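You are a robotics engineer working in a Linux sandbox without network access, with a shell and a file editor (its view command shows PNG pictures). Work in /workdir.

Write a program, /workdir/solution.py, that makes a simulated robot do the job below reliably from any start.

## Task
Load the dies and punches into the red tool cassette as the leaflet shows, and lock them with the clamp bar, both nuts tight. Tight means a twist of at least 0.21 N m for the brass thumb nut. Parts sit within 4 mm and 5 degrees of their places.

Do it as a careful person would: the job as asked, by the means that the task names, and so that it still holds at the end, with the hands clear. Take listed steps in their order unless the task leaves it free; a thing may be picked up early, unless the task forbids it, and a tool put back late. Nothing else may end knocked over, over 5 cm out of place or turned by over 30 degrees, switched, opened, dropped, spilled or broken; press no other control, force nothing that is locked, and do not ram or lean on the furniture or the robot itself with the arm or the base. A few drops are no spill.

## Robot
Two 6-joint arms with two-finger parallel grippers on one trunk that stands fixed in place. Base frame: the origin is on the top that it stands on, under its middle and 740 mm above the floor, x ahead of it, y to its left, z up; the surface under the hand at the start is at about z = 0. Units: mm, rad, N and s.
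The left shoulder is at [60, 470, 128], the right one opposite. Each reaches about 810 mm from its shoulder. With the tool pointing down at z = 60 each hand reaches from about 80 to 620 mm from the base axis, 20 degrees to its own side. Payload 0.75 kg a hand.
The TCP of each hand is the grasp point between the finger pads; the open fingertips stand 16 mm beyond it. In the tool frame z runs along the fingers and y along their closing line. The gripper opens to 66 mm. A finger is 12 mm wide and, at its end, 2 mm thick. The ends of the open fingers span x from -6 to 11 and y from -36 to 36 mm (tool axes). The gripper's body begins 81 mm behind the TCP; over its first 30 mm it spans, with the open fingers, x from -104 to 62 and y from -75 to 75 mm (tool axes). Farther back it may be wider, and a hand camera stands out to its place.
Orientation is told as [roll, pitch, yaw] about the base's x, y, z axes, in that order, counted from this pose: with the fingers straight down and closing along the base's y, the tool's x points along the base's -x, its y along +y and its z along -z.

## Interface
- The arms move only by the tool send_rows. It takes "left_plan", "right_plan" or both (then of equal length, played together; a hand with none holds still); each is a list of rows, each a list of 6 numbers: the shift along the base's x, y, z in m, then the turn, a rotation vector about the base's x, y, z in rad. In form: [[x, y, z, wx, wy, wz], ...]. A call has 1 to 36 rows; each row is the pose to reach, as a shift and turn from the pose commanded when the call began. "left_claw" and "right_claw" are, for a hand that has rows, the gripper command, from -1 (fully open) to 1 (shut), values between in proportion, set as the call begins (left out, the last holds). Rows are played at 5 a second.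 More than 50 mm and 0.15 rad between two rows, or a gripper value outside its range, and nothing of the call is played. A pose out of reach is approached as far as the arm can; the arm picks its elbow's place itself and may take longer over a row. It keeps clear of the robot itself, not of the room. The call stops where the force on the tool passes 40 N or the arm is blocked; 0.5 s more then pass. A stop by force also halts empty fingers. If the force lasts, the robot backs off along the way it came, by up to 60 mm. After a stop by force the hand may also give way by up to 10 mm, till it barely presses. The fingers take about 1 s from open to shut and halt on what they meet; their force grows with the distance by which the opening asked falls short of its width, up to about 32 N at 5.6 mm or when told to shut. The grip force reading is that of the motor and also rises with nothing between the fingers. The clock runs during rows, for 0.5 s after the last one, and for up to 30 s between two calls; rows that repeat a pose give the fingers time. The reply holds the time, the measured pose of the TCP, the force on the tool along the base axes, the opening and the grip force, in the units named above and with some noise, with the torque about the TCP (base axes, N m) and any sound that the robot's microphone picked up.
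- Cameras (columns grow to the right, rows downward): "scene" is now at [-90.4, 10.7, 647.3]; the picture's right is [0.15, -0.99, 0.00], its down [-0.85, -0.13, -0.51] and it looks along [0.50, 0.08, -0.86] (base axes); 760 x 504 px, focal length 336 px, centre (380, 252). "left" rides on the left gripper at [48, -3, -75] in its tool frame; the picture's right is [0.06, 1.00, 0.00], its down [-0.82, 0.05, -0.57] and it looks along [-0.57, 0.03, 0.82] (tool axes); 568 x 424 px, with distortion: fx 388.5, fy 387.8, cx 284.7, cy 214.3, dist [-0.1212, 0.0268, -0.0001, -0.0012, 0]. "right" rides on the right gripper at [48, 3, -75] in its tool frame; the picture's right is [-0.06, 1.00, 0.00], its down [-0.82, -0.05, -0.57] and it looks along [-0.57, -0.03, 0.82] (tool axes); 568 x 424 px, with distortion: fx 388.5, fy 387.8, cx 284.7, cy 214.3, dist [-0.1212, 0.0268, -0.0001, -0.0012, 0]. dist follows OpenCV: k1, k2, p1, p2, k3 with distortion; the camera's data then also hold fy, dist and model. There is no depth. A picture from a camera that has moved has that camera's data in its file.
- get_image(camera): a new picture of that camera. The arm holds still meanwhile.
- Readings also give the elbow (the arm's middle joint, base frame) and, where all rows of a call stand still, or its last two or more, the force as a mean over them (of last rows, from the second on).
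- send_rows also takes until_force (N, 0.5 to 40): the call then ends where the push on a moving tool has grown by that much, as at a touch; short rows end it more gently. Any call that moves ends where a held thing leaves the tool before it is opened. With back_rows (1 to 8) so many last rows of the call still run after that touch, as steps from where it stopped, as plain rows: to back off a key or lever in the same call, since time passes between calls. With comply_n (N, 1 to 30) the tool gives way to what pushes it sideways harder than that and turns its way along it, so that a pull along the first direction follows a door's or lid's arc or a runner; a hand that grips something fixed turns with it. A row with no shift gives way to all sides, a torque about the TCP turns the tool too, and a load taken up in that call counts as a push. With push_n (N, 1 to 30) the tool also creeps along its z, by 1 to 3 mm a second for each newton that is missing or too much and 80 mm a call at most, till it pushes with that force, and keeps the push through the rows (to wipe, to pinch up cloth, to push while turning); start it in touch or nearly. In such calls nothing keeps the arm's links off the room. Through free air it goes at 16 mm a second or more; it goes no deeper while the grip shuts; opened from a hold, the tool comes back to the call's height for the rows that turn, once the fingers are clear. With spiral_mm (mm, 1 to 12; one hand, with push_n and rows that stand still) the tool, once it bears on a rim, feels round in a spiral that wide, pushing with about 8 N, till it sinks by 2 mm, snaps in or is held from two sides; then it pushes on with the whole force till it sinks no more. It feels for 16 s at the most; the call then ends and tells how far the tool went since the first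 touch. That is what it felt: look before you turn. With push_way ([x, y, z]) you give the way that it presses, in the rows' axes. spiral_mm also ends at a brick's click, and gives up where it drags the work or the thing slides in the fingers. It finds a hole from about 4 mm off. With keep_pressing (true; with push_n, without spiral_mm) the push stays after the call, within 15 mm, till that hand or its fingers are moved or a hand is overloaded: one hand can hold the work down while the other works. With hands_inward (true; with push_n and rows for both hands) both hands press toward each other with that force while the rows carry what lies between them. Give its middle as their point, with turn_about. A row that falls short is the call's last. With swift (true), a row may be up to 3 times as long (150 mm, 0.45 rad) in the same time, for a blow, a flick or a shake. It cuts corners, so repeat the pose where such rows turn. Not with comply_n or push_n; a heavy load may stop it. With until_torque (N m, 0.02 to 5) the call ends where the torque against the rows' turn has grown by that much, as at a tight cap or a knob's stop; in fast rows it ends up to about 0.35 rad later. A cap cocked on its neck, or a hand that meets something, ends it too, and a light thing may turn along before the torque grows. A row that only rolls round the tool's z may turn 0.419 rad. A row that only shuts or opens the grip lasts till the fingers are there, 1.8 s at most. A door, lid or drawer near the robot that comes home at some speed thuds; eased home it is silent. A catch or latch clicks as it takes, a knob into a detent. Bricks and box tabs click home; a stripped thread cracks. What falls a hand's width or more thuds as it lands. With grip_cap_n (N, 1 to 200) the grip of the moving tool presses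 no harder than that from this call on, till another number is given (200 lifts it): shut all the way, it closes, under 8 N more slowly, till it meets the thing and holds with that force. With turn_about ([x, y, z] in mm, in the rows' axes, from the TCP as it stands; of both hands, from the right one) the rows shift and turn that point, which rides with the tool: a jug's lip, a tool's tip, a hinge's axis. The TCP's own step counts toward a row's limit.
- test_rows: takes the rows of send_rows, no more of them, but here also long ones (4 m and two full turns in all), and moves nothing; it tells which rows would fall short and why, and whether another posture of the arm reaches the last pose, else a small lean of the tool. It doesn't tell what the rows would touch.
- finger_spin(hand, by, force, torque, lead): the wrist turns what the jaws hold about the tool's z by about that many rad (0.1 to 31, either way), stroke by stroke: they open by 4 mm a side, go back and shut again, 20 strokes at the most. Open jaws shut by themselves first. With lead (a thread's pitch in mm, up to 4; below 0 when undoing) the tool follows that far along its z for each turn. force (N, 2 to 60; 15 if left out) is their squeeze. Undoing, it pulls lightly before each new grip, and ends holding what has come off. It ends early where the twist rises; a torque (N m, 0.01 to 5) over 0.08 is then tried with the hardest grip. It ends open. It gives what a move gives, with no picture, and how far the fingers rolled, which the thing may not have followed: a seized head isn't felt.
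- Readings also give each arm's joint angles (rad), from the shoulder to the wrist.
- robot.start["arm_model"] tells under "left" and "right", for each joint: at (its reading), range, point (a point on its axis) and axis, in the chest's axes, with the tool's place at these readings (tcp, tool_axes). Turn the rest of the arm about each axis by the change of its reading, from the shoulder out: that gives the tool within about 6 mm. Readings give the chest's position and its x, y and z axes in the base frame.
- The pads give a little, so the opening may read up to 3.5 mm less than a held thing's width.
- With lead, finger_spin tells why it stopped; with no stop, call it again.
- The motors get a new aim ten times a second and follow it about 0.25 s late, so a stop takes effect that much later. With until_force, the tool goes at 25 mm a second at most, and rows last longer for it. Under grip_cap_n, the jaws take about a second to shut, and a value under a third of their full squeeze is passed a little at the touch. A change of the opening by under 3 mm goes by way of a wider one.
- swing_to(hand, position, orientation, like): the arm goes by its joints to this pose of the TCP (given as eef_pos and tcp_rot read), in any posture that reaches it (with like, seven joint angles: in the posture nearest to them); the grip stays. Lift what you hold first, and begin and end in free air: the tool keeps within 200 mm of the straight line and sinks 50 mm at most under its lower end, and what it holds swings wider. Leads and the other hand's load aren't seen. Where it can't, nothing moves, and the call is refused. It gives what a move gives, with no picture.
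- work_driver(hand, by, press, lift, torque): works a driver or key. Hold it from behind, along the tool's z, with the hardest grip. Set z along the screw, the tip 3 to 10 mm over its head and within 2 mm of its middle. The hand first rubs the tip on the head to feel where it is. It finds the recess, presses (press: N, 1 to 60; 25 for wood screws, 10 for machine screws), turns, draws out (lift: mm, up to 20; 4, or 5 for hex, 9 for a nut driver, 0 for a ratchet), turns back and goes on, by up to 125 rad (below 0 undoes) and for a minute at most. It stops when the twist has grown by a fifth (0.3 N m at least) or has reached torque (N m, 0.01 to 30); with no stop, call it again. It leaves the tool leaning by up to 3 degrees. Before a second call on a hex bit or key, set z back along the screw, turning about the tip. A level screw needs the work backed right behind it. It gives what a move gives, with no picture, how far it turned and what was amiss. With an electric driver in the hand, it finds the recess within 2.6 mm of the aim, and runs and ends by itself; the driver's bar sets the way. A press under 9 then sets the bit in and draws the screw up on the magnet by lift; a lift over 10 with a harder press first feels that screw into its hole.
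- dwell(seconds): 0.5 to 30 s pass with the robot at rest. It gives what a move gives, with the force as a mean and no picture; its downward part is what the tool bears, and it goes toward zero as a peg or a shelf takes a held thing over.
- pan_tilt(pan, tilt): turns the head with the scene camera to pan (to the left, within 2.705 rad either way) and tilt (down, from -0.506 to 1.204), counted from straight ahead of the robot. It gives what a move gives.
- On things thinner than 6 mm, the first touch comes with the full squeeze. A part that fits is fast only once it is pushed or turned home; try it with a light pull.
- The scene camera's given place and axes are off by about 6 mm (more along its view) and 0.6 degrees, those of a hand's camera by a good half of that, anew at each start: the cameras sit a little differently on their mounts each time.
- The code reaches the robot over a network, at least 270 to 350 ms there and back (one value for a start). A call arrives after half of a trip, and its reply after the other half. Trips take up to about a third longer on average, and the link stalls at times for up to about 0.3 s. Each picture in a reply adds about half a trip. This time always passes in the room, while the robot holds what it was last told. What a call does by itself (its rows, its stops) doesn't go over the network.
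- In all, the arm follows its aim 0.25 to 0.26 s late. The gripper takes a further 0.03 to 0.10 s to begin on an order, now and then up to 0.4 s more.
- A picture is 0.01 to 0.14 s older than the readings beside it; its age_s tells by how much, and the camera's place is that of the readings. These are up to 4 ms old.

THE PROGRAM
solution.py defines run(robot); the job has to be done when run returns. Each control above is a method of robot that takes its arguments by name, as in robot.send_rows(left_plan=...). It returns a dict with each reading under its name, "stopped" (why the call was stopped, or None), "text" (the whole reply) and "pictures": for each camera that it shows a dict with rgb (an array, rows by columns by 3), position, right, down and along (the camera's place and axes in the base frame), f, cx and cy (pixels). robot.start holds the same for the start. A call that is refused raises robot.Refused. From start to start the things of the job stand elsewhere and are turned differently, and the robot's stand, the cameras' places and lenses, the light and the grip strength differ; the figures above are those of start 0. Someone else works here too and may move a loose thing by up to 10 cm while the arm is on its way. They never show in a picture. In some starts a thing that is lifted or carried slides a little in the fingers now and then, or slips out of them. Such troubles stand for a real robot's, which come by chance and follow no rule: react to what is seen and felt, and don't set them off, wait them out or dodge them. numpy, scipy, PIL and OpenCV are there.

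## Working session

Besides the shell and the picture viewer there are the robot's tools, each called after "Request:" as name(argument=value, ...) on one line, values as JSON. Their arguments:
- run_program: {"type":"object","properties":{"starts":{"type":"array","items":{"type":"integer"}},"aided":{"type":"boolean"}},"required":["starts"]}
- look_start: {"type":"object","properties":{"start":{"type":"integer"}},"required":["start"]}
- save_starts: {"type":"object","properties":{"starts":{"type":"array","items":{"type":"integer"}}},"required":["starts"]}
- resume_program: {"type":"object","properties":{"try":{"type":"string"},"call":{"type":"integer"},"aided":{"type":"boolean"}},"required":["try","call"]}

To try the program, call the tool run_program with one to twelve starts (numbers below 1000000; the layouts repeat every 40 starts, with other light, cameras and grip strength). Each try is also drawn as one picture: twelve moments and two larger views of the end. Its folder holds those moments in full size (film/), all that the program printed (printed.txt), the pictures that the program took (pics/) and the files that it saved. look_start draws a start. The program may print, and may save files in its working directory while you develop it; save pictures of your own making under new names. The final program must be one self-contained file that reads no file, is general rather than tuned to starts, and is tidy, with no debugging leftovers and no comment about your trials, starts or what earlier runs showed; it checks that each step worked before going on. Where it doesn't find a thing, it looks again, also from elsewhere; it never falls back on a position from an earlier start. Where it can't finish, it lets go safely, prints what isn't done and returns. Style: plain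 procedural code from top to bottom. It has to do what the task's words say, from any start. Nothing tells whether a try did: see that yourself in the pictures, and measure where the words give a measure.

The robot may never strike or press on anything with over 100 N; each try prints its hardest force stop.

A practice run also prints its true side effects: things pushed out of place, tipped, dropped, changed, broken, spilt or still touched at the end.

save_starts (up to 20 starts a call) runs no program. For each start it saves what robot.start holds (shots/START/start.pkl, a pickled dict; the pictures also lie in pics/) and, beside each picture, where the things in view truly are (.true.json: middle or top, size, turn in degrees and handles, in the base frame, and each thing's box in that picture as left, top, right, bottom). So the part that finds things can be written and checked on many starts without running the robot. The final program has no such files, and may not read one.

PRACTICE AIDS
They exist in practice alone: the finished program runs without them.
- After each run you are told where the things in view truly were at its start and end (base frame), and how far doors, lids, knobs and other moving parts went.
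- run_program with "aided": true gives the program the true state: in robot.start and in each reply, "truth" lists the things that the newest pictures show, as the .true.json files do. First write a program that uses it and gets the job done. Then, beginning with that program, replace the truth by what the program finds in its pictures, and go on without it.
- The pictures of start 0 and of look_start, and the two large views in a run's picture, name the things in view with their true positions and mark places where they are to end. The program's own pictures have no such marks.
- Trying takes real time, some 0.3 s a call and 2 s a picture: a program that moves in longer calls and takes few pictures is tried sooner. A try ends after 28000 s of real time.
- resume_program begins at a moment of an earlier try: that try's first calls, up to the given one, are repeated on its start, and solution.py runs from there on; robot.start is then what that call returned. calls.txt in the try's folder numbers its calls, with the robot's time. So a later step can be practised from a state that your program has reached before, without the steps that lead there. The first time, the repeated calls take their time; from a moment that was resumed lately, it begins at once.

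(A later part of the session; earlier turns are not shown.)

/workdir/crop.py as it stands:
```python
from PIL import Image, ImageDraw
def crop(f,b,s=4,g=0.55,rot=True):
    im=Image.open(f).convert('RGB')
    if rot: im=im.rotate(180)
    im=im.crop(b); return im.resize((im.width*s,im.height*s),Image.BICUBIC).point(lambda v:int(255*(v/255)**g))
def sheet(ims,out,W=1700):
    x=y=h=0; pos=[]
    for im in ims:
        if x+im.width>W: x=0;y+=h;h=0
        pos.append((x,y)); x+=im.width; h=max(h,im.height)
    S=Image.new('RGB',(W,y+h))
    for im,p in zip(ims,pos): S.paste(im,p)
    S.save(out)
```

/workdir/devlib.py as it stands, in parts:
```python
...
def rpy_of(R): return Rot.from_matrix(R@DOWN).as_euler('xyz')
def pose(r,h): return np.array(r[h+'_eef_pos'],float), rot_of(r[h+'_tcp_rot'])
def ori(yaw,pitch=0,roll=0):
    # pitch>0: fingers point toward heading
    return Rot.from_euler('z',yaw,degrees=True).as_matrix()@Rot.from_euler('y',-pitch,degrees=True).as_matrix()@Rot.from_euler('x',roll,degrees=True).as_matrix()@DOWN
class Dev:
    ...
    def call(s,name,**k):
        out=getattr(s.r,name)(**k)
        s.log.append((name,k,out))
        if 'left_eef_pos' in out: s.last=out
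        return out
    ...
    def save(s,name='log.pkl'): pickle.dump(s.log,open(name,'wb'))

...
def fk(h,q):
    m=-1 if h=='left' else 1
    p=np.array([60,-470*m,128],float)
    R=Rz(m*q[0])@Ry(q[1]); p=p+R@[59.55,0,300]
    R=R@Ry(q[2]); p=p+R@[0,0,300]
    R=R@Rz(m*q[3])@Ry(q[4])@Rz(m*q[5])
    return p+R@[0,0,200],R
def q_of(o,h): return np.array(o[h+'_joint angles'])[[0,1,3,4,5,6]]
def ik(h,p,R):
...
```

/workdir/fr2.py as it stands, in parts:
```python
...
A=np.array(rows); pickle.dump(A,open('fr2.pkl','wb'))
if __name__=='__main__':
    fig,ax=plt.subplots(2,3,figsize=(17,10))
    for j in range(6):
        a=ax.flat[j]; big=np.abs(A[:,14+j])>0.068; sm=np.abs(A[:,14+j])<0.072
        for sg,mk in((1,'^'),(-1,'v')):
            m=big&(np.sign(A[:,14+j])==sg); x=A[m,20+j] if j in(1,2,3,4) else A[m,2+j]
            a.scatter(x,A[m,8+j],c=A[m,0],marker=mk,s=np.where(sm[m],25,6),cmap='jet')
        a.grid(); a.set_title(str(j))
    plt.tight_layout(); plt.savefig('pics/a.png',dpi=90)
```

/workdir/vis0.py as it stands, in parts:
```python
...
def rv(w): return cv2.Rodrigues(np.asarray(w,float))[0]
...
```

View /workdir/pics/a.png

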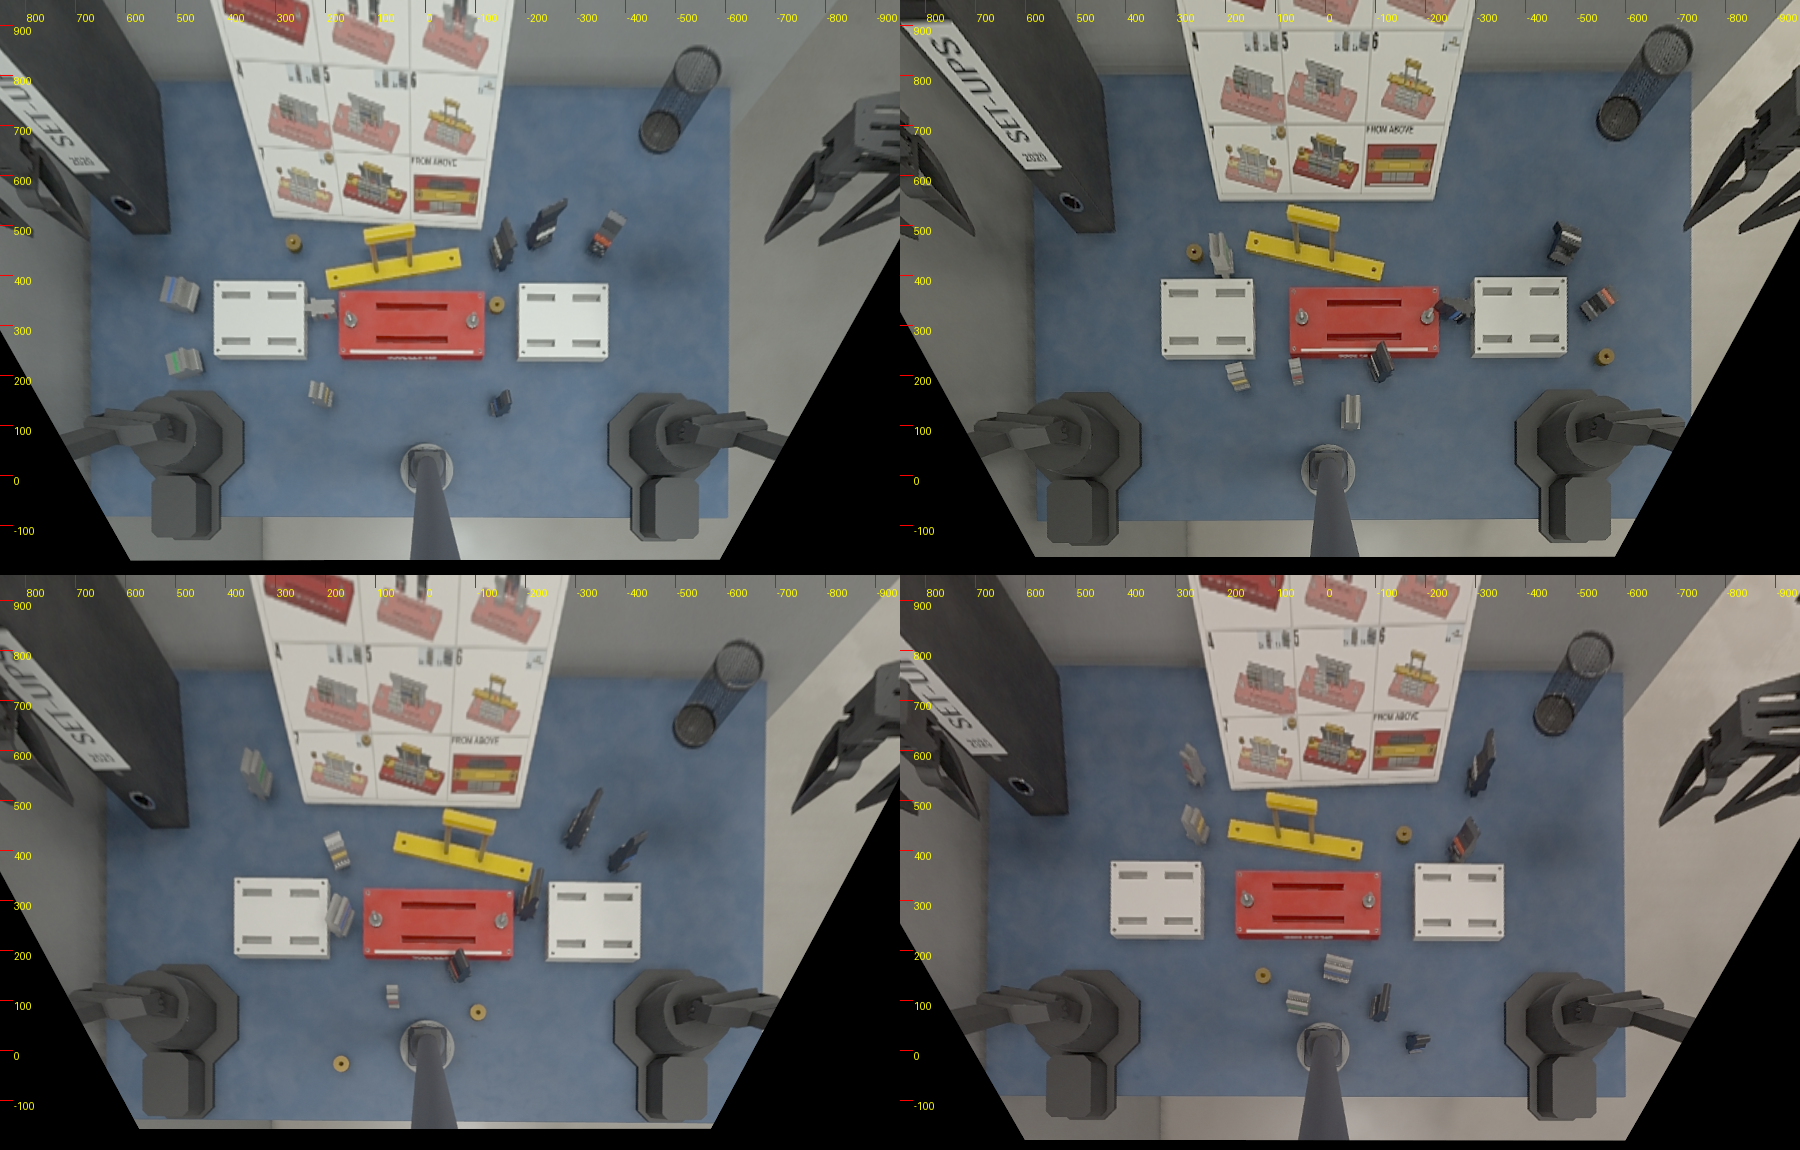

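```bash
cd /workdir && cat >> crop.py <<'E'
def plot(series,title='',W=480,H=330):
    import numpy as np
    im=Image.new('RGB',(W,H),'white'); d=ImageDraw.Draw(im); X=np.concatenate([s[0] for s in series]); Y=np.concatenate([s[1] for s in series])
    x0,x1,y0,y1=X.min(),X.max()+1e-9,Y.min(),Y.max()+1e-9
    f=lambda x,y:(40+(x-x0)/(x1-x0)*(W-50),H-20-(y-y0)/(y1-y0)*(H-35))
    for t in np.linspace(0,1,5):
        x,y=x0+t*(x1-x0),y0+t*(y1-y0); d.line([f(x,y0),f(x,y1)],fill='#ddd'); d.line([f(x0,y),f(x1,y)],fill='#ddd'); d.text((f(x,y0)[0]-15,H-15),f'{x:.3g}',fill='black'); d.text((2,f(x0,y)[1]-5),f'{y:.3g}',fill='black')
    for s in series:
        for x,y in zip(s[0],s[1]): u,v=f(x,y); r=s[3] if len(s)>3 else 2; d.ellipse([u-r,v-r,u+r,v+r],fill=s[2])
    d.text((W//2,2),title,fill='black'); return im
E
sed -i '/matplotlib/d' fr2.py && python3 - <<'E'
s=open('fr2.py').read(); s=s[:s.index("if __name__")]
s+='''if __name__=='__main__':
    from crop import plot,sheet
    ims=[]
    for j in range(6):
        big=np.abs(A[:,14+j])>0.068; sm=np.abs(A[:,14+j])<0.072; S=[]
        for sg in(1,-1):
            for s,c in zip((0,5,7,21,26,39),('red','green','blue','orange','magenta','black')):
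                for small in(0,1):
                    m=big&(np.sign(A[:,14+j])==sg)&(A[:,0]==s)&(sm==small); S.append((A[m,20+j] if j in(1,2,3,4) else A[m,2+j],A[m,8+j],c,1+small))
        ims.append(plot(S,str(j)))
    sheet(ims,'pics/a.png',1440)
'''
open('fr2.py','w').write(s)
E
python3 fr2.py
```

```text
(no output)
```

View /workdir/pics/a.png

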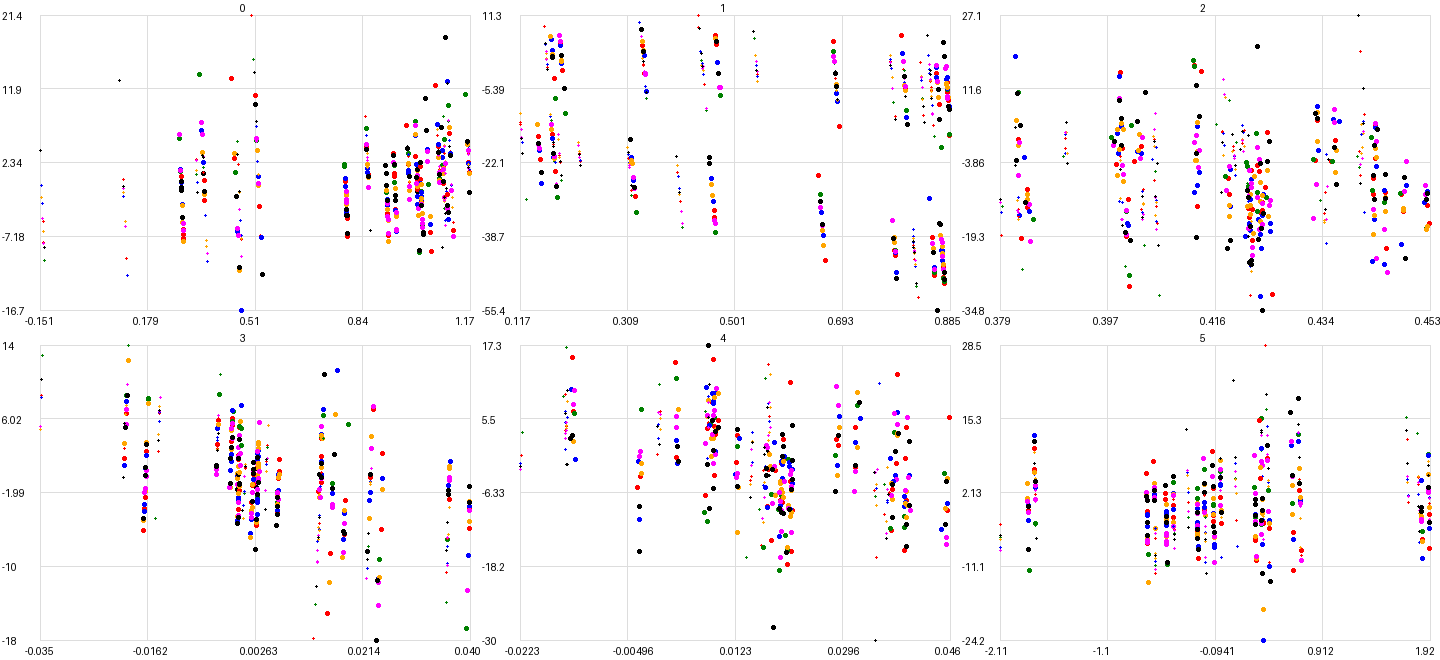

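```bash
cd /workdir && python3 - <<'E'
import pickle,numpy as np
from devlib import *
from vis0 import rv
np.set_printoptions(precision=1,suppress=True,linewidth=200)
L=pickle.load(open('runs/007_start0/log.pkl','rb')); h='left'
p,R=pose(L[0][2],h); out=[]
for i,(n,k,o) in enumerate(L[:104]):
    if 'clock' not in o: continue
    d=np.zeros(6)
    if h+'_plan' in k: d=np.array(k[h+'_plan'][-1]); p=p+1000*d[:3]; R=rv(d[3:])@R
    lag=1000*(ik(h,p,R)-ik(h,*pose(o,h)))
    if i>2 and (i<60 or i>86): print(i,o['clock'],1000*d[:3],lag,pose(o,h)[0]-p)
E
```

```text
3 8.8 [  0.   0. -70.] [ 10.3  13.9  -9.1 -17.7  -5.3   8.2] [-0.2  3.6  3.9]
4 12.6 [0. 0. 0.] [ 10.3  11.6  -9.6 -17.8  -7.1   8.2] [-0.4  4.   2.7]
5 16.5 [0. 0. 0.] [  9.2  11.6 -12.3 -17.3  -5.2   7.1] [-0.9  4.1  1.9]
6 20.4 [0. 0. 0.] [  9.8  11.5 -15.  -18.3  -2.7   7.9] [-0.9  4.3  1. ]
7 21.5 [ 0.  0. -1.] [  9.8  11.9 -13.1 -18.3  -5.2   8.9] [-0.9  4.3  1.8]
8 22.6 [ 0.  0. -1.] [  9.5   6.8  -8.3 -18.3  -9.3   9.6] [-0.9  3.9  0.8]
9 23.7 [ 0.  0. -1.] [  9.5   5.1  -6.  -18.3  -9.9   9.6] [-0.7  3.5  0.7]
10 24.8 [ 0.  0. -1.] [  9.6   3.3  -1.7 -18.3 -12.4   9.7] [-0.4  3.   1.1]
11 25.8 [ 0.  0. -1.] [ 10.1   4.6  -1.1 -18.2  -7.6   9.3] [0.3 2.1 1.9]
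12 26.9 [ 0.  0. -1.] [  9.8   3.7   0.6 -18.7  -9.8   9.1] [0.1 2.  2. ]
13 28.1 [0. 0. 3.] [  9.5   1.7  -6.5 -18.3  -1.5   8.8] [ 0.   2.1 -1.1]
14 29.2 [0. 0. 3.] [  9.    0.6 -10.9 -17.9  -1.4   9.1] [-0.6  3.  -2.9]
15 30.3 [0. 0. 3.] [  8.9  -2.7  -7.4 -18.4  -5.2   9.8] [-0.7  2.8 -3.4]
16 31.4 [0. 0. 3.] [  8.5  -4.8  -4.7 -18.9  -9.4  10.2] [-1.   2.8 -3.6]
17 32.5 [0. 0. 3.] [  8.2  -5.5 -12.7 -18.5  -1.6   9.8] [-1.2  3.1 -6.3]
18 33.6 [0. 0. 3.] [  8.2  -7.4 -10.6 -18.4  -1.8   9.6] [-1.   2.6 -6.6]
19 34.7 [0. 0. 3.] [  8.4  -7.8 -12.8 -18.5  -1.5   8.6] [-1.1  3.  -7.4]
20 35.8 [0. 0. 3.] [  8.2  -9.3 -12.3 -17.6  -2.2   8.2] [-1.  3. -8.]
21 36.9 [0. 0. 3.] [  8.7 -10.5 -15.1 -18.5  -0.8   8.6] [-1.1  3.3 -9.4]
22 37.9 [0. 0. 3.] [  8.2 -11.7  -4.  -18.4  -6.2   9.9] [-0.6  1.8 -6.7]
23 39.0 [0. 0. 3.] [  7.6 -12.   -9.  -17.5  -2.8   9. ] [-0.9  2.1 -8.3]
24 40.1 [0. 0. 3.] [  7.5 -13.7 -14.6 -17.6   0.1   8.8] [ -1.2   2.6 -10.8]
25 41.2 [0. 0. 3.] [  7.6 -14.7 -11.8 -17.6  -1.8   8.7] [ -1.    2.3 -10.4]
26 42.2 [0. 0. 3.] [  8.5 -15.1 -10.1 -19.4  -3.9   9.5] [ -0.9   2.3 -10.1]
27 43.3 [ 0.  0. -3.] [  7.8 -14.7   0.2 -17.6 -13.8   8.7] [-0.8  2.1 -6.8]
28 44.5 [ 0.  0. -3.] [  8.1 -13.    7.1 -17.8 -12.5   9.2] [ 0.   0.6 -4. ]
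29 45.7 [ 0.  0. -3.] [  8.1 -12.2   5.5 -17.9 -11.7   7.4] [-0.1  0.8 -4.1]
30 46.8 [ 0.  0. -3.] [  7.6 -10.    0.2 -17.5  -9.6   7.1] [-0.6  1.5 -4.6]
31 47.9 [ 0.  0. -3.] [  7.7 -10.7   8.1 -17.9 -13.6   7.3] [-0.2  0.6 -2.6]
32 49.0 [ 0.  0. -3.] [  7.7  -8.8  11.2 -17.3 -15.    7.5] [ 0.1  0.3 -0.8]
33 50.1 [ 0.  0. -3.] [  8.4  -6.9   4.7 -16.9 -11.4   8.3] [ 0.1  1.2 -1.8]
34 51.1 [ 0.  0. -3.] [  7.2  -6.4   0.6 -16.1  -9.5   7.3] [-0.5  1.6 -2.8]
35 52.2 [ 0.  0. -3.] [  7.4  -5.    3.8 -15.6 -10.6   7.5] [-0.1  1.2 -1.2]
36 53.3 [ 0.  0. -3.] [  7.9  -4.    9.2 -16.4 -15.2   8.2] [0.1 0.9 0.9]
37 54.4 [ 0.  0. -3.] [  7.8  -2.5   2.3 -16.5  -9.7   8.3] [-0.2  1.4 -0.5]
38 55.4 [ 0.  0. -3.] [  7.8  -0.    1.6 -15.5  -8.9   8.4] [0.  1.5 0.5]
39 56.7 [ 0.  0. -3.] [  8.3   1.8   4.4 -18.2 -10.3   9.4] [-0.1  1.   2.2]
40 57.8 [ 0.  0. -3.] [  8.2   3.7   8.9 -16.8 -14.9   9.1] [0.2 0.9 4.4]
41 58.8 [1.5 0.  0. ] [  4.9   6.1   1.3 -16.4 -10.6   5.8] [-1.6  1.2  3.3]
42 59.9 [1.5 0.  0. ] [  3.8   5.   -0.7 -17.3 -10.2   4.9] [-2.4  1.3  2.2]
43 61.0 [1.5 0.  0. ] [  3.9   7.9  -4.6 -17.3  -9.2   4.9] [-2.7  2.   2.4]
44 62.1 [1.5 0.  0. ] [  4.1   4.   -5.5 -16.5  -8.5   5. ] [-2.5  2.2  0.3]
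45 63.1 [1.5 0.  0. ] [  4.4   6.6  -9.7 -16.4  -7.    5.3] [-2.7  2.9  0.3]
46 64.3 [1.5 0.  0. ] [  3.4   4.7  -8.  -16.4  -6.8   4.3] [-2.9  2.3 -0.1]
47 65.3 [1.5 0.  0. ] [  4.2   2.8  -2.9 -16.4 -10.1   5. ] [-2.3  1.9  0.5]
48 66.4 [1.5 0.  0. ] [  2.5   5.   -6.8 -15.4  -8.    3.2] [-3.1  2.1  0.4]
49 67.5 [-1.5  0.   0. ] [  5.8   3.4  -4.2 -16.3  -7.2   6.6] [-1.5  2.   0.4]
50 68.7 [-1.5  0.   0. ] [  8.7   0.3  -0.5 -15.4  -9.5   9.4] [0.1 2.3 0. ]
51 69.8 [-1.5  0.   0. ] [  8.8  -2.3   0.6 -16.4 -10.7   9.6] [ 0.   2.2 -0.9]
52 70.8 [-1.5  0.   0. ] [  9.2  -4.5  -1.7 -16.   -7.1  10.1] [ 0.3  2.2 -2.6]
53 72.0 [-1.5  0.   0. ] [  9.9  -6.6  -0.3 -16.   -8.5  10.7] [ 0.6  2.3 -3.2]
54 73.1 [-1.5  0.   0. ] [ 10.4  -8.2   2.1 -16.1  -9.4  11.3] [ 1.   2.  -3.2]
55 74.1 [-1.5  0.   0. ] [  9.7 -10.5   2.8 -15.3  -9.5  10.4] [ 0.9  1.8 -4.1]
56 75.2 [-1.5  0.   0. ] [  8.9 -13.2  -0.3 -15.   -6.8   9.6] [ 0.5  1.9 -6.3]
57 76.3 [-1.5  0.   0. ] [  8.4 -14.4   1.2 -15.   -7.1   9.1] [ 0.4  1.5 -6.4]
58 77.4 [-1.5  0.   0. ] [  9.5 -17.5   4.5 -17.  -10.3  10.5] [ 0.6  1.4 -6.9]
59 78.5 [-1.5  0.   0. ] [  7.9 -18.9  -0.5 -15.4  -7.5   8.7] [-0.1  1.9 -9. ]
87 113.3 [  0.   0. -20.] [  5.    0.6  -0.7 -14.9  -8.7   5.6] [-1.3  1.5  0.1]
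88 114.3 [0. 0. 0.] [  5.7   1.1  -4.3 -14.9  -5.7   6.4] [-1.1  1.9 -0.7]
89 115.4 [20.  0.  0.] [ -0.7   4.6 -15.7 -14.6   1.8  -0.2] [-4.4  1.7 -2.4]
90 116.5 [0. 0. 0.] [  0.4   3.3 -13.3 -14.6   0.7   0.8] [-3.8  1.6 -2.3]
91 117.6 [-20.   0.   0.] [  9.2 -27.6   6.2 -15.2  -8.5   9.7] [  1.1   0.9 -11.3]
92 118.7 [0. 0. 0.] [  9.  -25.9   1.5 -15.2  -5.4   9.6] [  0.8   1.4 -11.9]
93 119.8 [ 0. 20.  0.] [  3.  -37.2  13.5 -15.6 -14.4   4. ] [ -1.4  -1.  -13.1]
94 120.9 [0. 0. 0.] [  3.9 -35.5   8.1 -15.6 -10.7   5. ] [ -1.3  -0.2 -13.9]
95 122.0 [  0. -20.   0.] [  9.4   7.6 -21.5 -14.9   5.   10.2] [-0.4  4.6 -2.7]
96 123.1 [0. 0. 0.] [  8.1   3.2 -11.8 -14.9  -0.3   8.8] [-0.4  3.1 -1.9]
97 125.4 [ -4. 116.  76.] [  3.7 -24.3   4.8 -15.2  -5.9   3.1] [-0.6 -2.2 -7.6]
98 129.4 [0. 0. 0.] [ -3.3 -15.3  -2.7   2.9   3.4   3.4] [ 0.  -1.3 -6.5]
99 133.8 [0. 0. 0.] [ -2.9 -13.7  -4.4   2.9   3.5   3.9] [-0.1 -0.8 -6.4]
101 138.4 [0. 0. 0.] [  7.6 -12.6   1.4 -14.3 -13.7   4.8] [-0.8  1.3 -4.2]
102 139.9 [0. 0. 0.] [  7.2 -11.4   1.3 -13.6 -12.    4.4] [-0.7  1.1 -3.8]
```

```bash
cd /workdir && python3 - <<'E'
import pickle,numpy as np
from devlib import *
np.set_printoptions(precision=1,suppress=True,linewidth=200)
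L=pickle.load(open('runs/007_start0/log.pkl','rb')); h='left'
for i,(n,k,o) in enumerate(L[:41]):
    if i>2 and 'clock' in o: print(i,1000*q_of(o,h),1000*(ik(h,*pose(o,h))-q_of(o,h)),o['left_eef_pos'],1000*np.array(o['left_tcp_rot'][:2]),o['left_elbow'],o['left_wrist_force'],o['left_ft_torque'])
E
```

```text
3 [1126.  412. 1312.   17. 1421. -443.] [-0.8 -1.1 -0.3  0.7 -1.5 -0.5] [259.8, 43.6, 133.9] [-16.  -7.] [136.9, 309.9, 379.9] [1.8, -2.4, 6.1] [0.35, 0.07, 0.01]
4 [1126.  412. 1314.   17. 1419. -443.] [-0.8  1.2 -1.9  0.8  2.3 -0.6] [259.6, 44.0, 132.7] [-18.  -3.] [136.9, 309.9, 379.9] [0.6, 0.1, 4.3] [0.31, 0.04, 0.01]
5 [1126.  414. 1316.   17. 1419. -443.] [ 0.2 -0.8 -1.2  0.3  0.4  0.5] [259.1, 44.1, 131.9] [-18.  -2.] [136.9, 309.9, 379.9] [-0.4, 1.2, 3.4] [0.26, 0.0, -0.01]
6 [1126.  414. 1316.   17. 1419. -443.] [-0.4 -0.6  1.6  1.3 -2.1 -0.2] [259.1, 44.3, 131.0] [-19.  -2.] [136.9, 309.9, 379.9] [-0.6, 1.9, 3.1] [0.17, 0.01, 0.05]
7 [1126.  415. 1316.   17. 1419. -445.] [-0.4 -1.5  2.1  1.3 -2.6  0.8] [259.1, 44.3, 130.8] [-19.  -2.] [136.9, 309.9, 379.9] [-4.0, 6.0, 1.8] [0.3, 0.06, -0.02]
8 [1126.  419. 1316.   17. 1417. -445.] [-0.   0.2 -0.2  1.3  0.4  0.1] [259.1, 43.9, 128.8] [-21.   2.] [135.7, 307.0, 378.3] [-4.0, 8.8, 0.3] [0.39, 0.09, 0.02]
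9 [1126.  422. 1316.   17. 1414. -445.] [-0.  -0.6 -0.1  1.3  1.1  0. ] [259.3, 43.5, 127.7] [-21.   2.] [134.0, 306.8, 379.6] [-3.9, 7.9, 0.0] [0.33, 0.11, 0.04]
10 [1126.  424. 1316.   17. 1412. -445.] [-0.2 -0.1 -2.   1.3  2.5 -0.1] [259.6, 43.0, 127.1] [-21.   2.] [134.0, 306.8, 379.6] [-3.8, 7.6, 0.6] [0.32, 0.12, 0.02]
11 [1126.  424. 1316.   17. 1407. -445.] [-0.6 -0.8 -0.2  1.2 -0.3  0.3] [260.3, 42.1, 126.9] [-18.  -4.] [134.0, 306.8, 379.6] [2.0, -3.7, 6.2] [0.34, 0.11, -0.01]
12 [1126.  424. 1318.   17. 1405. -445.] [-0.3  0.7 -1.6  1.7  0.9  0.5] [260.1, 42.0, 126.0] [-19.  -3.] [135.8, 308.0, 375.9] [-0.8, 2.2, 3.7] [0.3, 0.1, -0.03]
13 [1126.  426. 1318.   17. 1407. -445.] [-0.1 -1.1 -1.6  1.3 -0.4  0.9] [260.0, 42.1, 125.9] [-19.  -2.] [135.8, 308.0, 375.9] [-3.5, 10.3, -1.4] [-0.28, -0.21, -0.03]
14 [1126.  426. 1312.   17. 1417. -445.] [ 0.4 -1.8  1.5  0.9 -1.4  0.6] [259.4, 43.0, 127.1] [-21.   3.] [135.8, 308.0, 375.9] [-6.6, 14.5, -4.9] [-0.24, -0.2, -0.04]
15 [1127.  426. 1304.   17. 1428. -445.] [-0.4 -0.2 -1.5  1.4  0.6 -0.1] [259.3, 42.8, 129.6] [-23.   6.] [135.8, 308.0, 375.9] [-5.9, 13.6, -5.5] [-0.31, -0.2, -0.02]
16 [1127.  426. 1295.   17. 1440. -445.] [-0.1  0.4 -2.8  1.9  1.9 -0.6] [259.0, 42.8, 132.4] [-25.   9.] [135.8, 308.0, 375.9] [-6.8, 12.6, -4.6] [-0.31, -0.14, -0.04]
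17 [1127.  426. 1293.   17. 1443. -445.] [ 0.2 -0.4 -0.5  1.5  0.3 -0.2] [258.8, 43.1, 132.7] [-25.  10.] [135.8, 308.0, 375.9] [-3.4, 8.6, -4.1] [-0.29, -0.19, -0.02]
18 [1127.  426. 1283.   17. 1454. -445.] [ 0.3  0.2 -0.5  1.4 -1.3  0. ] [259.0, 42.6, 135.4] [-25.  10.] [135.8, 308.0, 375.9] [-5.2, 11.2, -6.0] [-0.32, -0.17, -0.02]
19 [1127.  426. 1276.   17. 1463. -445.] [ 0.1 -0.8  0.6  1.5 -1.3  1. ] [258.9, 43.0, 137.6] [-26.  12.] [135.8, 308.0, 375.9] [-4.8, 10.5, -4.8] [-0.26, -0.18, 0.01]
20 [1127.  426. 1269.   17. 1473. -445.] [ 0.2 -0.4 -1.   0.6 -1.2  1.5] [259.0, 43.0, 140.0] [-26.  14.] [137.9, 308.7, 377.6] [-4.3, 10.2, -6.0] [-0.28, -0.15, -0.01]
21 [1127.  426. 1264.   17. 1478. -445.] [-0.2 -0.3 -1.5  1.5  1.9  1.1] [258.9, 43.3, 141.6] [-28.  16.] [137.9, 308.7, 377.6] [-3.9, 9.3, -7.3] [-0.29, -0.2, 0.03]
22 [1127.  426. 1243.   17. 1494. -445.] [ 0.2 -0.1 -0.   1.4  0.7 -0.2] [259.4, 41.8, 147.3] [-26.  12.] [136.7, 309.9, 376.5] [-4.9, 10.8, -5.7] [-0.31, -0.19, -0.03]
23 [1127.  426. 1239.   17. 1501. -445.] [ 0.9 -0.7  0.3  0.5 -0.2  0.6] [259.1, 42.1, 148.7] [-26.  14.] [136.7, 309.9, 376.5] [-3.7, 11.2, -6.1] [-0.31, -0.18, -0.03]
24 [1127.  426. 1237.   17. 1506. -445.] [ 1.   0.3 -0.9  0.6  1.5  0.9] [258.8, 42.6, 149.2] [-28.  18.] [134.7, 308.5, 377.6] [-1.8, 6.4, -5.5] [-0.3, -0.19, -0.03]
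25 [1127.  426. 1225.   17. 1518. -445.] [ 0.9  0.5 -0.7  0.6  1.   0.9] [259.0, 42.3, 152.6] [-28.  18.] [134.7, 308.5, 377.6] [-3.7, 8.3, -6.5] [-0.32, -0.16, -0.02]
26 [1127.  426. 1215.   17. 1531. -445.] [-0.1  0.4 -1.5  2.4 -0.2  0.1] [259.1, 42.3, 155.9] [-30.  18.] [134.7, 308.5, 377.6] [-3.3, 8.1, -7.0] [-0.3, -0.13, -0.01]
27 [1127.  426. 1213.   17. 1531. -445.] [ 0.7  0.5 -0.7  0.6  0.   1. ] [259.2, 42.1, 156.2] [-28.  18.] [134.7, 308.5, 377.6] [1.0, -0.7, -0.8] [0.33, 0.12, 0.02]
28 [1127.  426. 1215.   17. 1520. -445.] [ 0.4 -0.5 -0.6  0.8  0.1  0.4] [260.0, 40.6, 156.0] [-24.   9.] [134.7, 308.5, 377.6] [6.8, -10.7, 5.7] [0.32, 0.15, -0.05]
29 [1127.  426. 1225.   17. 1510. -445.] [ 0.4 -0.5 -0.2  0.9 -0.3  2.2] [259.9, 40.8, 152.9] [-24.   9.] [134.7, 308.5, 377.6] [5.1, -11.4, 5.7] [0.34, 0.14, -0.03]
30 [1127.  426. 1237.   17. 1499. -445.] [ 0.9 -1.8  1.7  0.5 -1.   2.6] [259.4, 41.5, 149.4] [-24.  10.] [134.7, 308.5, 377.6] [5.5, -10.1, 5.2] [0.31, 0.13, -0.03]
31 [1127.  426. 1241.   17. 1491. -445.] [ 0.8 -0.2 -1.7  0.9  1.6  2.3] [259.8, 40.6, 148.4] [-23.   7.] [134.7, 308.5, 377.6] [5.1, -9.0, 5.0] [0.3, 0.15, 0.02]
32 [1127.  426. 1246.   17. 1484. -445.] [ 0.7 -0.9 -1.5  0.3  0.6  2.1] [260.1, 40.3, 147.2] [-21.   4.] [134.7, 308.5, 377.6] [4.3, -7.1, 5.5] [0.31, 0.16, -0.03]
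33 [1127.  426. 1258.   16. 1471. -445.] [ 0.1 -1.7  1.1  0.9  0.7  1.3] [260.1, 41.2, 143.2] [-21.   5.] [134.7, 308.5, 377.6] [4.1, -7.1, 5.1] [0.28, 0.22, 0.0]
34 [1127.  426. 1272.   16. 1459. -445.] [ 1.2 -0.9 -0.7  0.1  1.5  2.4] [259.5, 41.6, 139.2] [-21.   7.] [134.7, 308.5, 377.6] [3.9, -8.4, 4.7] [0.28, 0.24, -0.01]
35 [1127.  426. 1276.   16. 1452. -445.] [ 1.  -0.9 -0.1 -0.4  0.3  2.1] [259.9, 41.2, 137.8] [-19.   4.] [134.7, 308.5, 377.6] [3.4, -6.4, 4.5] [0.3, 0.22, 0.01]
36 [1127.  426. 1279.   16. 1447. -445.] [ 0.6 -0.4 -0.7  0.4  0.7  1.5] [260.1, 40.9, 136.9] [-19.   2.] [134.7, 308.5, 377.6] [2.7, -5.6, 5.9] [0.34, 0.21, 0.0]
37 [1127.  426. 1295.   16. 1431. -445.] [ 0.7 -0.3 -2.1  0.5  2.   1.3] [259.8, 41.4, 132.5] [-19.   2.] [134.7, 308.5, 377.6] [3.3, -5.8, 5.7] [0.3, 0.2, 0.01]
38 [1127.  426. 1302.   16. 1422. -445.] [ 0.6 -1.1 -1.1 -0.5  1.1  1.3] [260.0, 41.5, 130.5] [-17.   0.] [134.7, 308.5, 377.6] [2.3, -4.5, 5.4] [0.29, 0.24, -0.01]
39 [1127.  426. 1304.   16. 1417. -445.] [ 0.1 -1.2  1.5  2.2 -1.5  0.3] [259.9, 41.0, 129.2] [-18.  -4.] [134.7, 308.5, 377.6] [2.2, -3.9, 5.7] [0.25, 0.18, -0.04]
40 [1127.  426. 1307.   16. 1412. -445.] [ 0.2 -1.2  1.2  0.8 -1.   0.5] [260.2, 40.9, 128.4] [-16.  -5.] [134.7, 308.5, 377.6] [0.7, -2.5, 6.8] [0.29, 0.19, 0.01]
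```

```bash
cd /workdir && cat > solution.py <<'E'
import sys, os
sys.path.insert(0,'/workdir')
from devlib import *
def run(robot):
    D=Dev(robot); h='right'; q=ik(h,[330,-200,330],ori(30)); p,R=fk(h,q)
    D.call('swing_to',hand=h,position=list(map(float,p)),orientation=list(map(float,rpy_of(R))),like=[float(x) for x in (q[0],q[1],0,*q[2:])])
    def jm(dq,n=1,hold=0,tag='',**k):
        nonlocal q
        P=[fk(h,q+dq*i/n) for i in range(n+1)]
        rows=[list(map(float,np.r_[(p-P[0][0])/1000,Rot.from_matrix(R@P[0][1].T).as_rotvec()])) for p,R in P[1:]]
        o=D.call('send_rows',right_plan=rows+[rows[-1]]*hold,**k); q=q+dq; o['qc']=q; o['tag']=tag
    s=np.array([-1,1,-1,1,1,1.])
    jm(-s*0.1,4)
    for tag,step,n,hold,cnt in (('a',.012,1,0,16),('b',.012,4,0,16),('c',.012,1,3,16),('d',.003,1,0,24),('e',.04,4,0,6)):
        jm(s*0.06,2)
        for i in range(cnt): jm(s*step,n,hold,tag)
        jm(-s*(0.06+step*cnt),8)
    jm(s*0.06,2)
    for i in range(14): jm(s*0,1,0,'z')
    jm(s*0.03,2)
    for i in range(6): o=D.call('dwell',seconds=1); o['qc']=q; o['tag']='w'
    D.save()
E
cat > fr3.py <<'E'
import pickle,numpy as np,glob,sys
from devlib import *
np.set_printoptions(precision=1,suppress=True,linewidth=200)
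for f in sorted(glob.glob(sys.argv[1]+'/log.pkl')):
  L=pickle.load(open(f,'rb')); h='right'
  for tag in 'abcdezw':
    O=[o for n,k,o in L if o.get('tag')==tag]
    lag=np.array([1000*(o['qc']-ik(h,*pose(o,h))) for o in O]); E=np.array([np.r_[pose(o,h)[0]-fk(h,o['qc'])[0],1000*Rot.from_matrix(pose(o,h)[1]@fk(h,o['qc'])[1].T).as_rotvec()] for o in O])
    print(tag,'lag',lag.mean(0),'sd',lag.std(0),'cart sd',E.std(0),'diff sd',np.diff(E,axis=0).std(0)/1.41)
    if tag in 'azw' and f==sorted(glob.glob(sys.argv[1]+'/log.pkl'))[0]: print(E[:,:3].T)
E
```

```text
(no output)
```

Request:
run_program(starts=[0,41])

```text
start 0: the program ran to its end; ended at 160 s after 112 calls; force stops 0; side effects: none; picture: runs/015_start0/film.png
truly, at the start (base frame, mm): green-banded die middle [211.0, 476.0, 17.0], turned 12.0 degrees; red-banded die middle [323.0, 212.0, 10.0], turned -63.0 degrees; blue-banded die middle [345.0, 485.0, 17.0], turned -14.0 degrees; yellow-banded die middle [145.0, 205.0, 30.0], turned 171.0 degrees; ear punch middle [469.0, -227.0, 40.0], turned -63.0 degrees; orange-banded punch middle [452.0, -343.0, 40.0], turned -121.0 degrees; blue-banded punch middle [127.0, -145.0, 40.0], turned 12.0 degrees; ear punch middle [423.0, -149.0, 40.0], turned -160.0 degrees; clamp bar middle [409.0, 67.0, 47.0], turned -80.0 degrees; brass thumb nut middle [452.0, 264.0, 9.0], turned 44.0 degrees; brass thumb nut middle [333.0, -139.0, 9.0], turned -40.0 degrees; leaflet middle [598.0, 96.0, 133.0], turned -93.0 degrees; ring binder middle [620.0, 560.0, 159.0], turned -88.0 degrees
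truly, at the end (base frame, mm): green-banded die middle [211.0, 476.0, 17.0], turned 12.0 degrees; red-banded die middle [323.0, 212.0, 10.0], turned -63.0 degrees; blue-banded die middle [345.0, 485.0, 17.0], turned -14.0 degrees; yellow-banded die middle [145.0, 205.0, 30.0], turned 171.0 degrees; ear punch middle [469.0, -227.0, 40.0], turned -63.0 degrees; orange-banded punch middle [452.0, -343.0, 40.0], turned -121.0 degrees; blue-banded punch middle [127.0, -145.0, 40.0], turned 12.0 degrees; ear punch middle [423.0, -149.0, 40.0], turned -160.0 degrees; clamp bar middle [409.0, 67.0, 47.0], turned -80.0 degrees; brass thumb nut middle [452.0, 264.0, 9.0], turned 44.0 degrees; brass thumb nut middle [333.0, -139.0, 9.0], turned -40.0 degrees; leaflet middle [598.0, 96.0, 133.0], turned -93.0 degrees; ring binder middle [620.0, 560.0, 159.0], turned -88.0 degrees

start 41: the program ran to its end; ended at 153 s after 112 calls; force stops 0; side effects: none; picture: runs/015_start41/film.png
truly, at the start (base frame, mm): green-banded die middle [393.0, 112.0, 30.0], turned -109.0 degrees; red-banded die middle [301.0, 349.0, 30.0], turned -32.0 degrees; blue-banded die middle [194.0, 354.0, 30.0], turned 65.0 degrees; yellow-banded die middle [413.0, 210.0, 30.0], turned 37.0 degrees; ear punch middle [94.0, -296.0, 40.0], turned 4.0 degrees; orange-banded punch middle [310.0, -503.0, 40.0], turned 116.0 degrees; blue-banded punch middle [437.0, -328.0, 40.0], turned 150.0 degrees; ear punch middle [165.0, -335.0, 40.0], turned -76.0 degrees; clamp bar middle [402.0, -123.0, 47.0], turned -88.0 degrees; brass thumb nut middle [168.0, -45.0, 9.0], turned 134.0 degrees; brass thumb nut middle [123.0, -177.0, 9.0], turned -170.0 degrees; leaflet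 middle [617.0, 63.0, 133.0], turned -104.0 degrees
truly, at the end (base frame, mm): green-banded die middle [393.0, 112.0, 30.0], turned -109.0 degrees; red-banded die middle [301.0, 349.0, 30.0], turned -32.0 degrees; blue-banded die middle [194.0, 354.0, 30.0], turned 65.0 degrees; yellow-banded die middle [413.0, 210.0, 30.0], turned 37.0 degrees; ear punch middle [94.0, -296.0, 40.0], turned 4.0 degrees; orange-banded punch middle [310.0, -503.0, 40.0], turned 116.0 degrees; blue-banded punch middle [437.0, -328.0, 40.0], turned 150.0 degrees; ear punch middle [165.0, -335.0, 40.0], turned -76.0 degrees; clamp bar middle [402.0, -123.0, 47.0], turned -88.0 degrees; brass thumb nut middle [168.0, -45.0, 9.0], turned 134.0 degrees; brass thumb nut middle [123.0, -177.0, 9.0], turned -170.0 degrees; leaflet middle [617.0, 63.0, 133.0], turned -104.0 degrees
```

```bash
cd /workdir && python3 fr3.py 'runs/015_start*'
```

```text
a lag [ -4.8  -3.3 -11.7   4.6   4.5   3.4] sd [1.2 3.9 6.5 1.7 4.1 2.9] cart sd [0.6 0.6 0.6 2.  1.9 2.5] diff sd [0.4 0.5 0.5 0.9 1.1 2.9]
[[-0.5 -0.1  1.1  0.8  0.7 -0.4 -0.6 -0.7 -1.  -0.2 -0.2 -1.1 -0.7 -0.6 -0.9 -0.5]
 [ 1.9  2.6  1.   0.8  1.3  1.   0.6  0.1  0.1  1.1  1.   2.   1.2  1.4  1.3  1.2]
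 [-4.3 -4.  -4.8 -4.8 -4.6 -5.3 -5.2 -5.4 -4.2 -4.4 -3.3 -4.5 -4.8 -3.5 -3.5 -4.8]]
b lag [ -3.8  -2.  -11.8   3.5   5.    3.3] sd [1.6 2.3 4.4 1.9 3.7 2.3] cart sd [0.4 0.6 0.5 2.6 1.7 1.7] diff sd [0.4 0.3 0.5 1.6 1.5 1.4]
c lag [ -5.1  -2.6 -12.6   2.9   5.4   0.8] sd [1.7 2.1 4.8 1.6 3.6 2.4] cart sd [0.4 0.4 0.6 1.6 1.1 1.6] diff sd [0.3 0.3 0.3 1.1 1.  2. ]
d lag [-5.2 -4.4 -5.8  2.5 -0.5  2.2] sd [1.7 2.1 2.7 2.2 2.  2.3] cart sd [0.4 0.6 0.4 2.2 1.7 2.8] diff sd [0.4 0.5 0.3 1.4 2.1 2. ]
e lag [ -4.2  -2.5 -11.    3.3   4.9   3.7] sd [1.2 3.  6.1 2.3 4.  1.9] cart sd [0.3 0.3 0.6 1.2 1.8 2.2] diff sd [0.3 0.4 0.6 1.2 2.  1.2]
z lag [-3.2 -7.1 -1.1  2.3 -0.3  2.5] sd [0.2 1.4 2.  0.4 1.4 0.4] cart sd [0.2 0.1 0.1 0.8 0.5 0.5] diff sd [0.1 0.  0.  0.3 0.3 0.2]
[[ 0.1  0.2  0.3  0.1  0.2  0.2  0.3  0.4  0.4  0.5  0.5  0.5  0.6  0.6]
 [ 1.3  1.3  1.4  1.5  1.5  1.5  1.5  1.5  1.5  1.6  1.6  1.6  1.6  1.6]
 [-3.3 -3.2 -3.1 -3.  -3.  -3.  -2.9 -2.9 -2.9 -2.9 -3.  -3.  -3.  -3.1]]
w lag [-6.3 -7.9  1.9  5.7 -3.8 -2.3] sd [0.2 0.7 1.1 0.  0.4 0.8] cart sd [0.1 0.1 0.1 0.  0.  0.9] diff sd [0.  0.1 0.1 0.  0.  0.6]
[[-0.5 -0.4 -0.3 -0.2 -0.1 -0.1]
 [ 1.5  1.6  1.6  1.7  1.6  1.7]
 [-2.6 -2.5 -2.5 -2.5 -2.4 -2.5]]
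a lag [-4.1 -4.3 -9.4  4.9  1.8  3.9] sd [1.4 2.3 3.7 2.2 3.5 1.7] cart sd [0.3 0.6 0.4 2.8 1.6 2.1] diff sd [0.4 0.3 0.3 2.2 1.3 2.6]
b lag [ -5.   -4.  -10.7   5.8   2.2   3.1] sd [1.9 2.  3.  2.8 2.6 2.8] cart sd [0.4 0.4 0.3 2.1 2.  2.4] diff sd [0.4 0.4 0.2 1.7 2.3 1.6]
c lag [ -3.3  -3.6 -10.6   3.5   2.8   3. ] sd [1.3 2.9 4.8 1.5 3.8 2.1] cart sd [0.4 0.4 0.4 1.8 1.6 2.1] diff sd [0.3 0.3 0.4 1.4 1.5 2.7]
d lag [-5.1 -4.7 -8.8  3.9  0.1  3. ] sd [1.3 2.2 3.7 2.  2.4 2.5] cart sd [0.3 0.2 0.4 2.  1.7 2.6] diff sd [0.3 0.2 0.3 2.  1.6 2.2]
e lag [ -4.9  -4.3 -10.1   4.1   2.5   1.1] sd [1.9 1.7 3.3 1.7 2.4 2.6] cart sd [0.3 0.6 0.6 1.9 1.3 2.4] diff sd [0.4 0.8 0.3 2.2 0.9 2.3]
z lag [-2.1 -5.  -5.   1.7 -0.8  0.2] sd [0.5 1.3 1.9 0.3 1.1 0.3] cart sd [0.2 0.2 0.2 0.8 0.5 0.6] diff sd [0.  0.1 0.1 0.4 0.3 0.3]
w lag [ -5.1 -10.3   2.1   5.7  -6.7  -0.9] sd [1.2 3.4 5.2 1.3 3.9 1.1] cart sd [0.4 0.1 0.1 1.2 2.1 1.9] diff sd [0.2 0.1 0.1 1.1 1.4 1.4]
```

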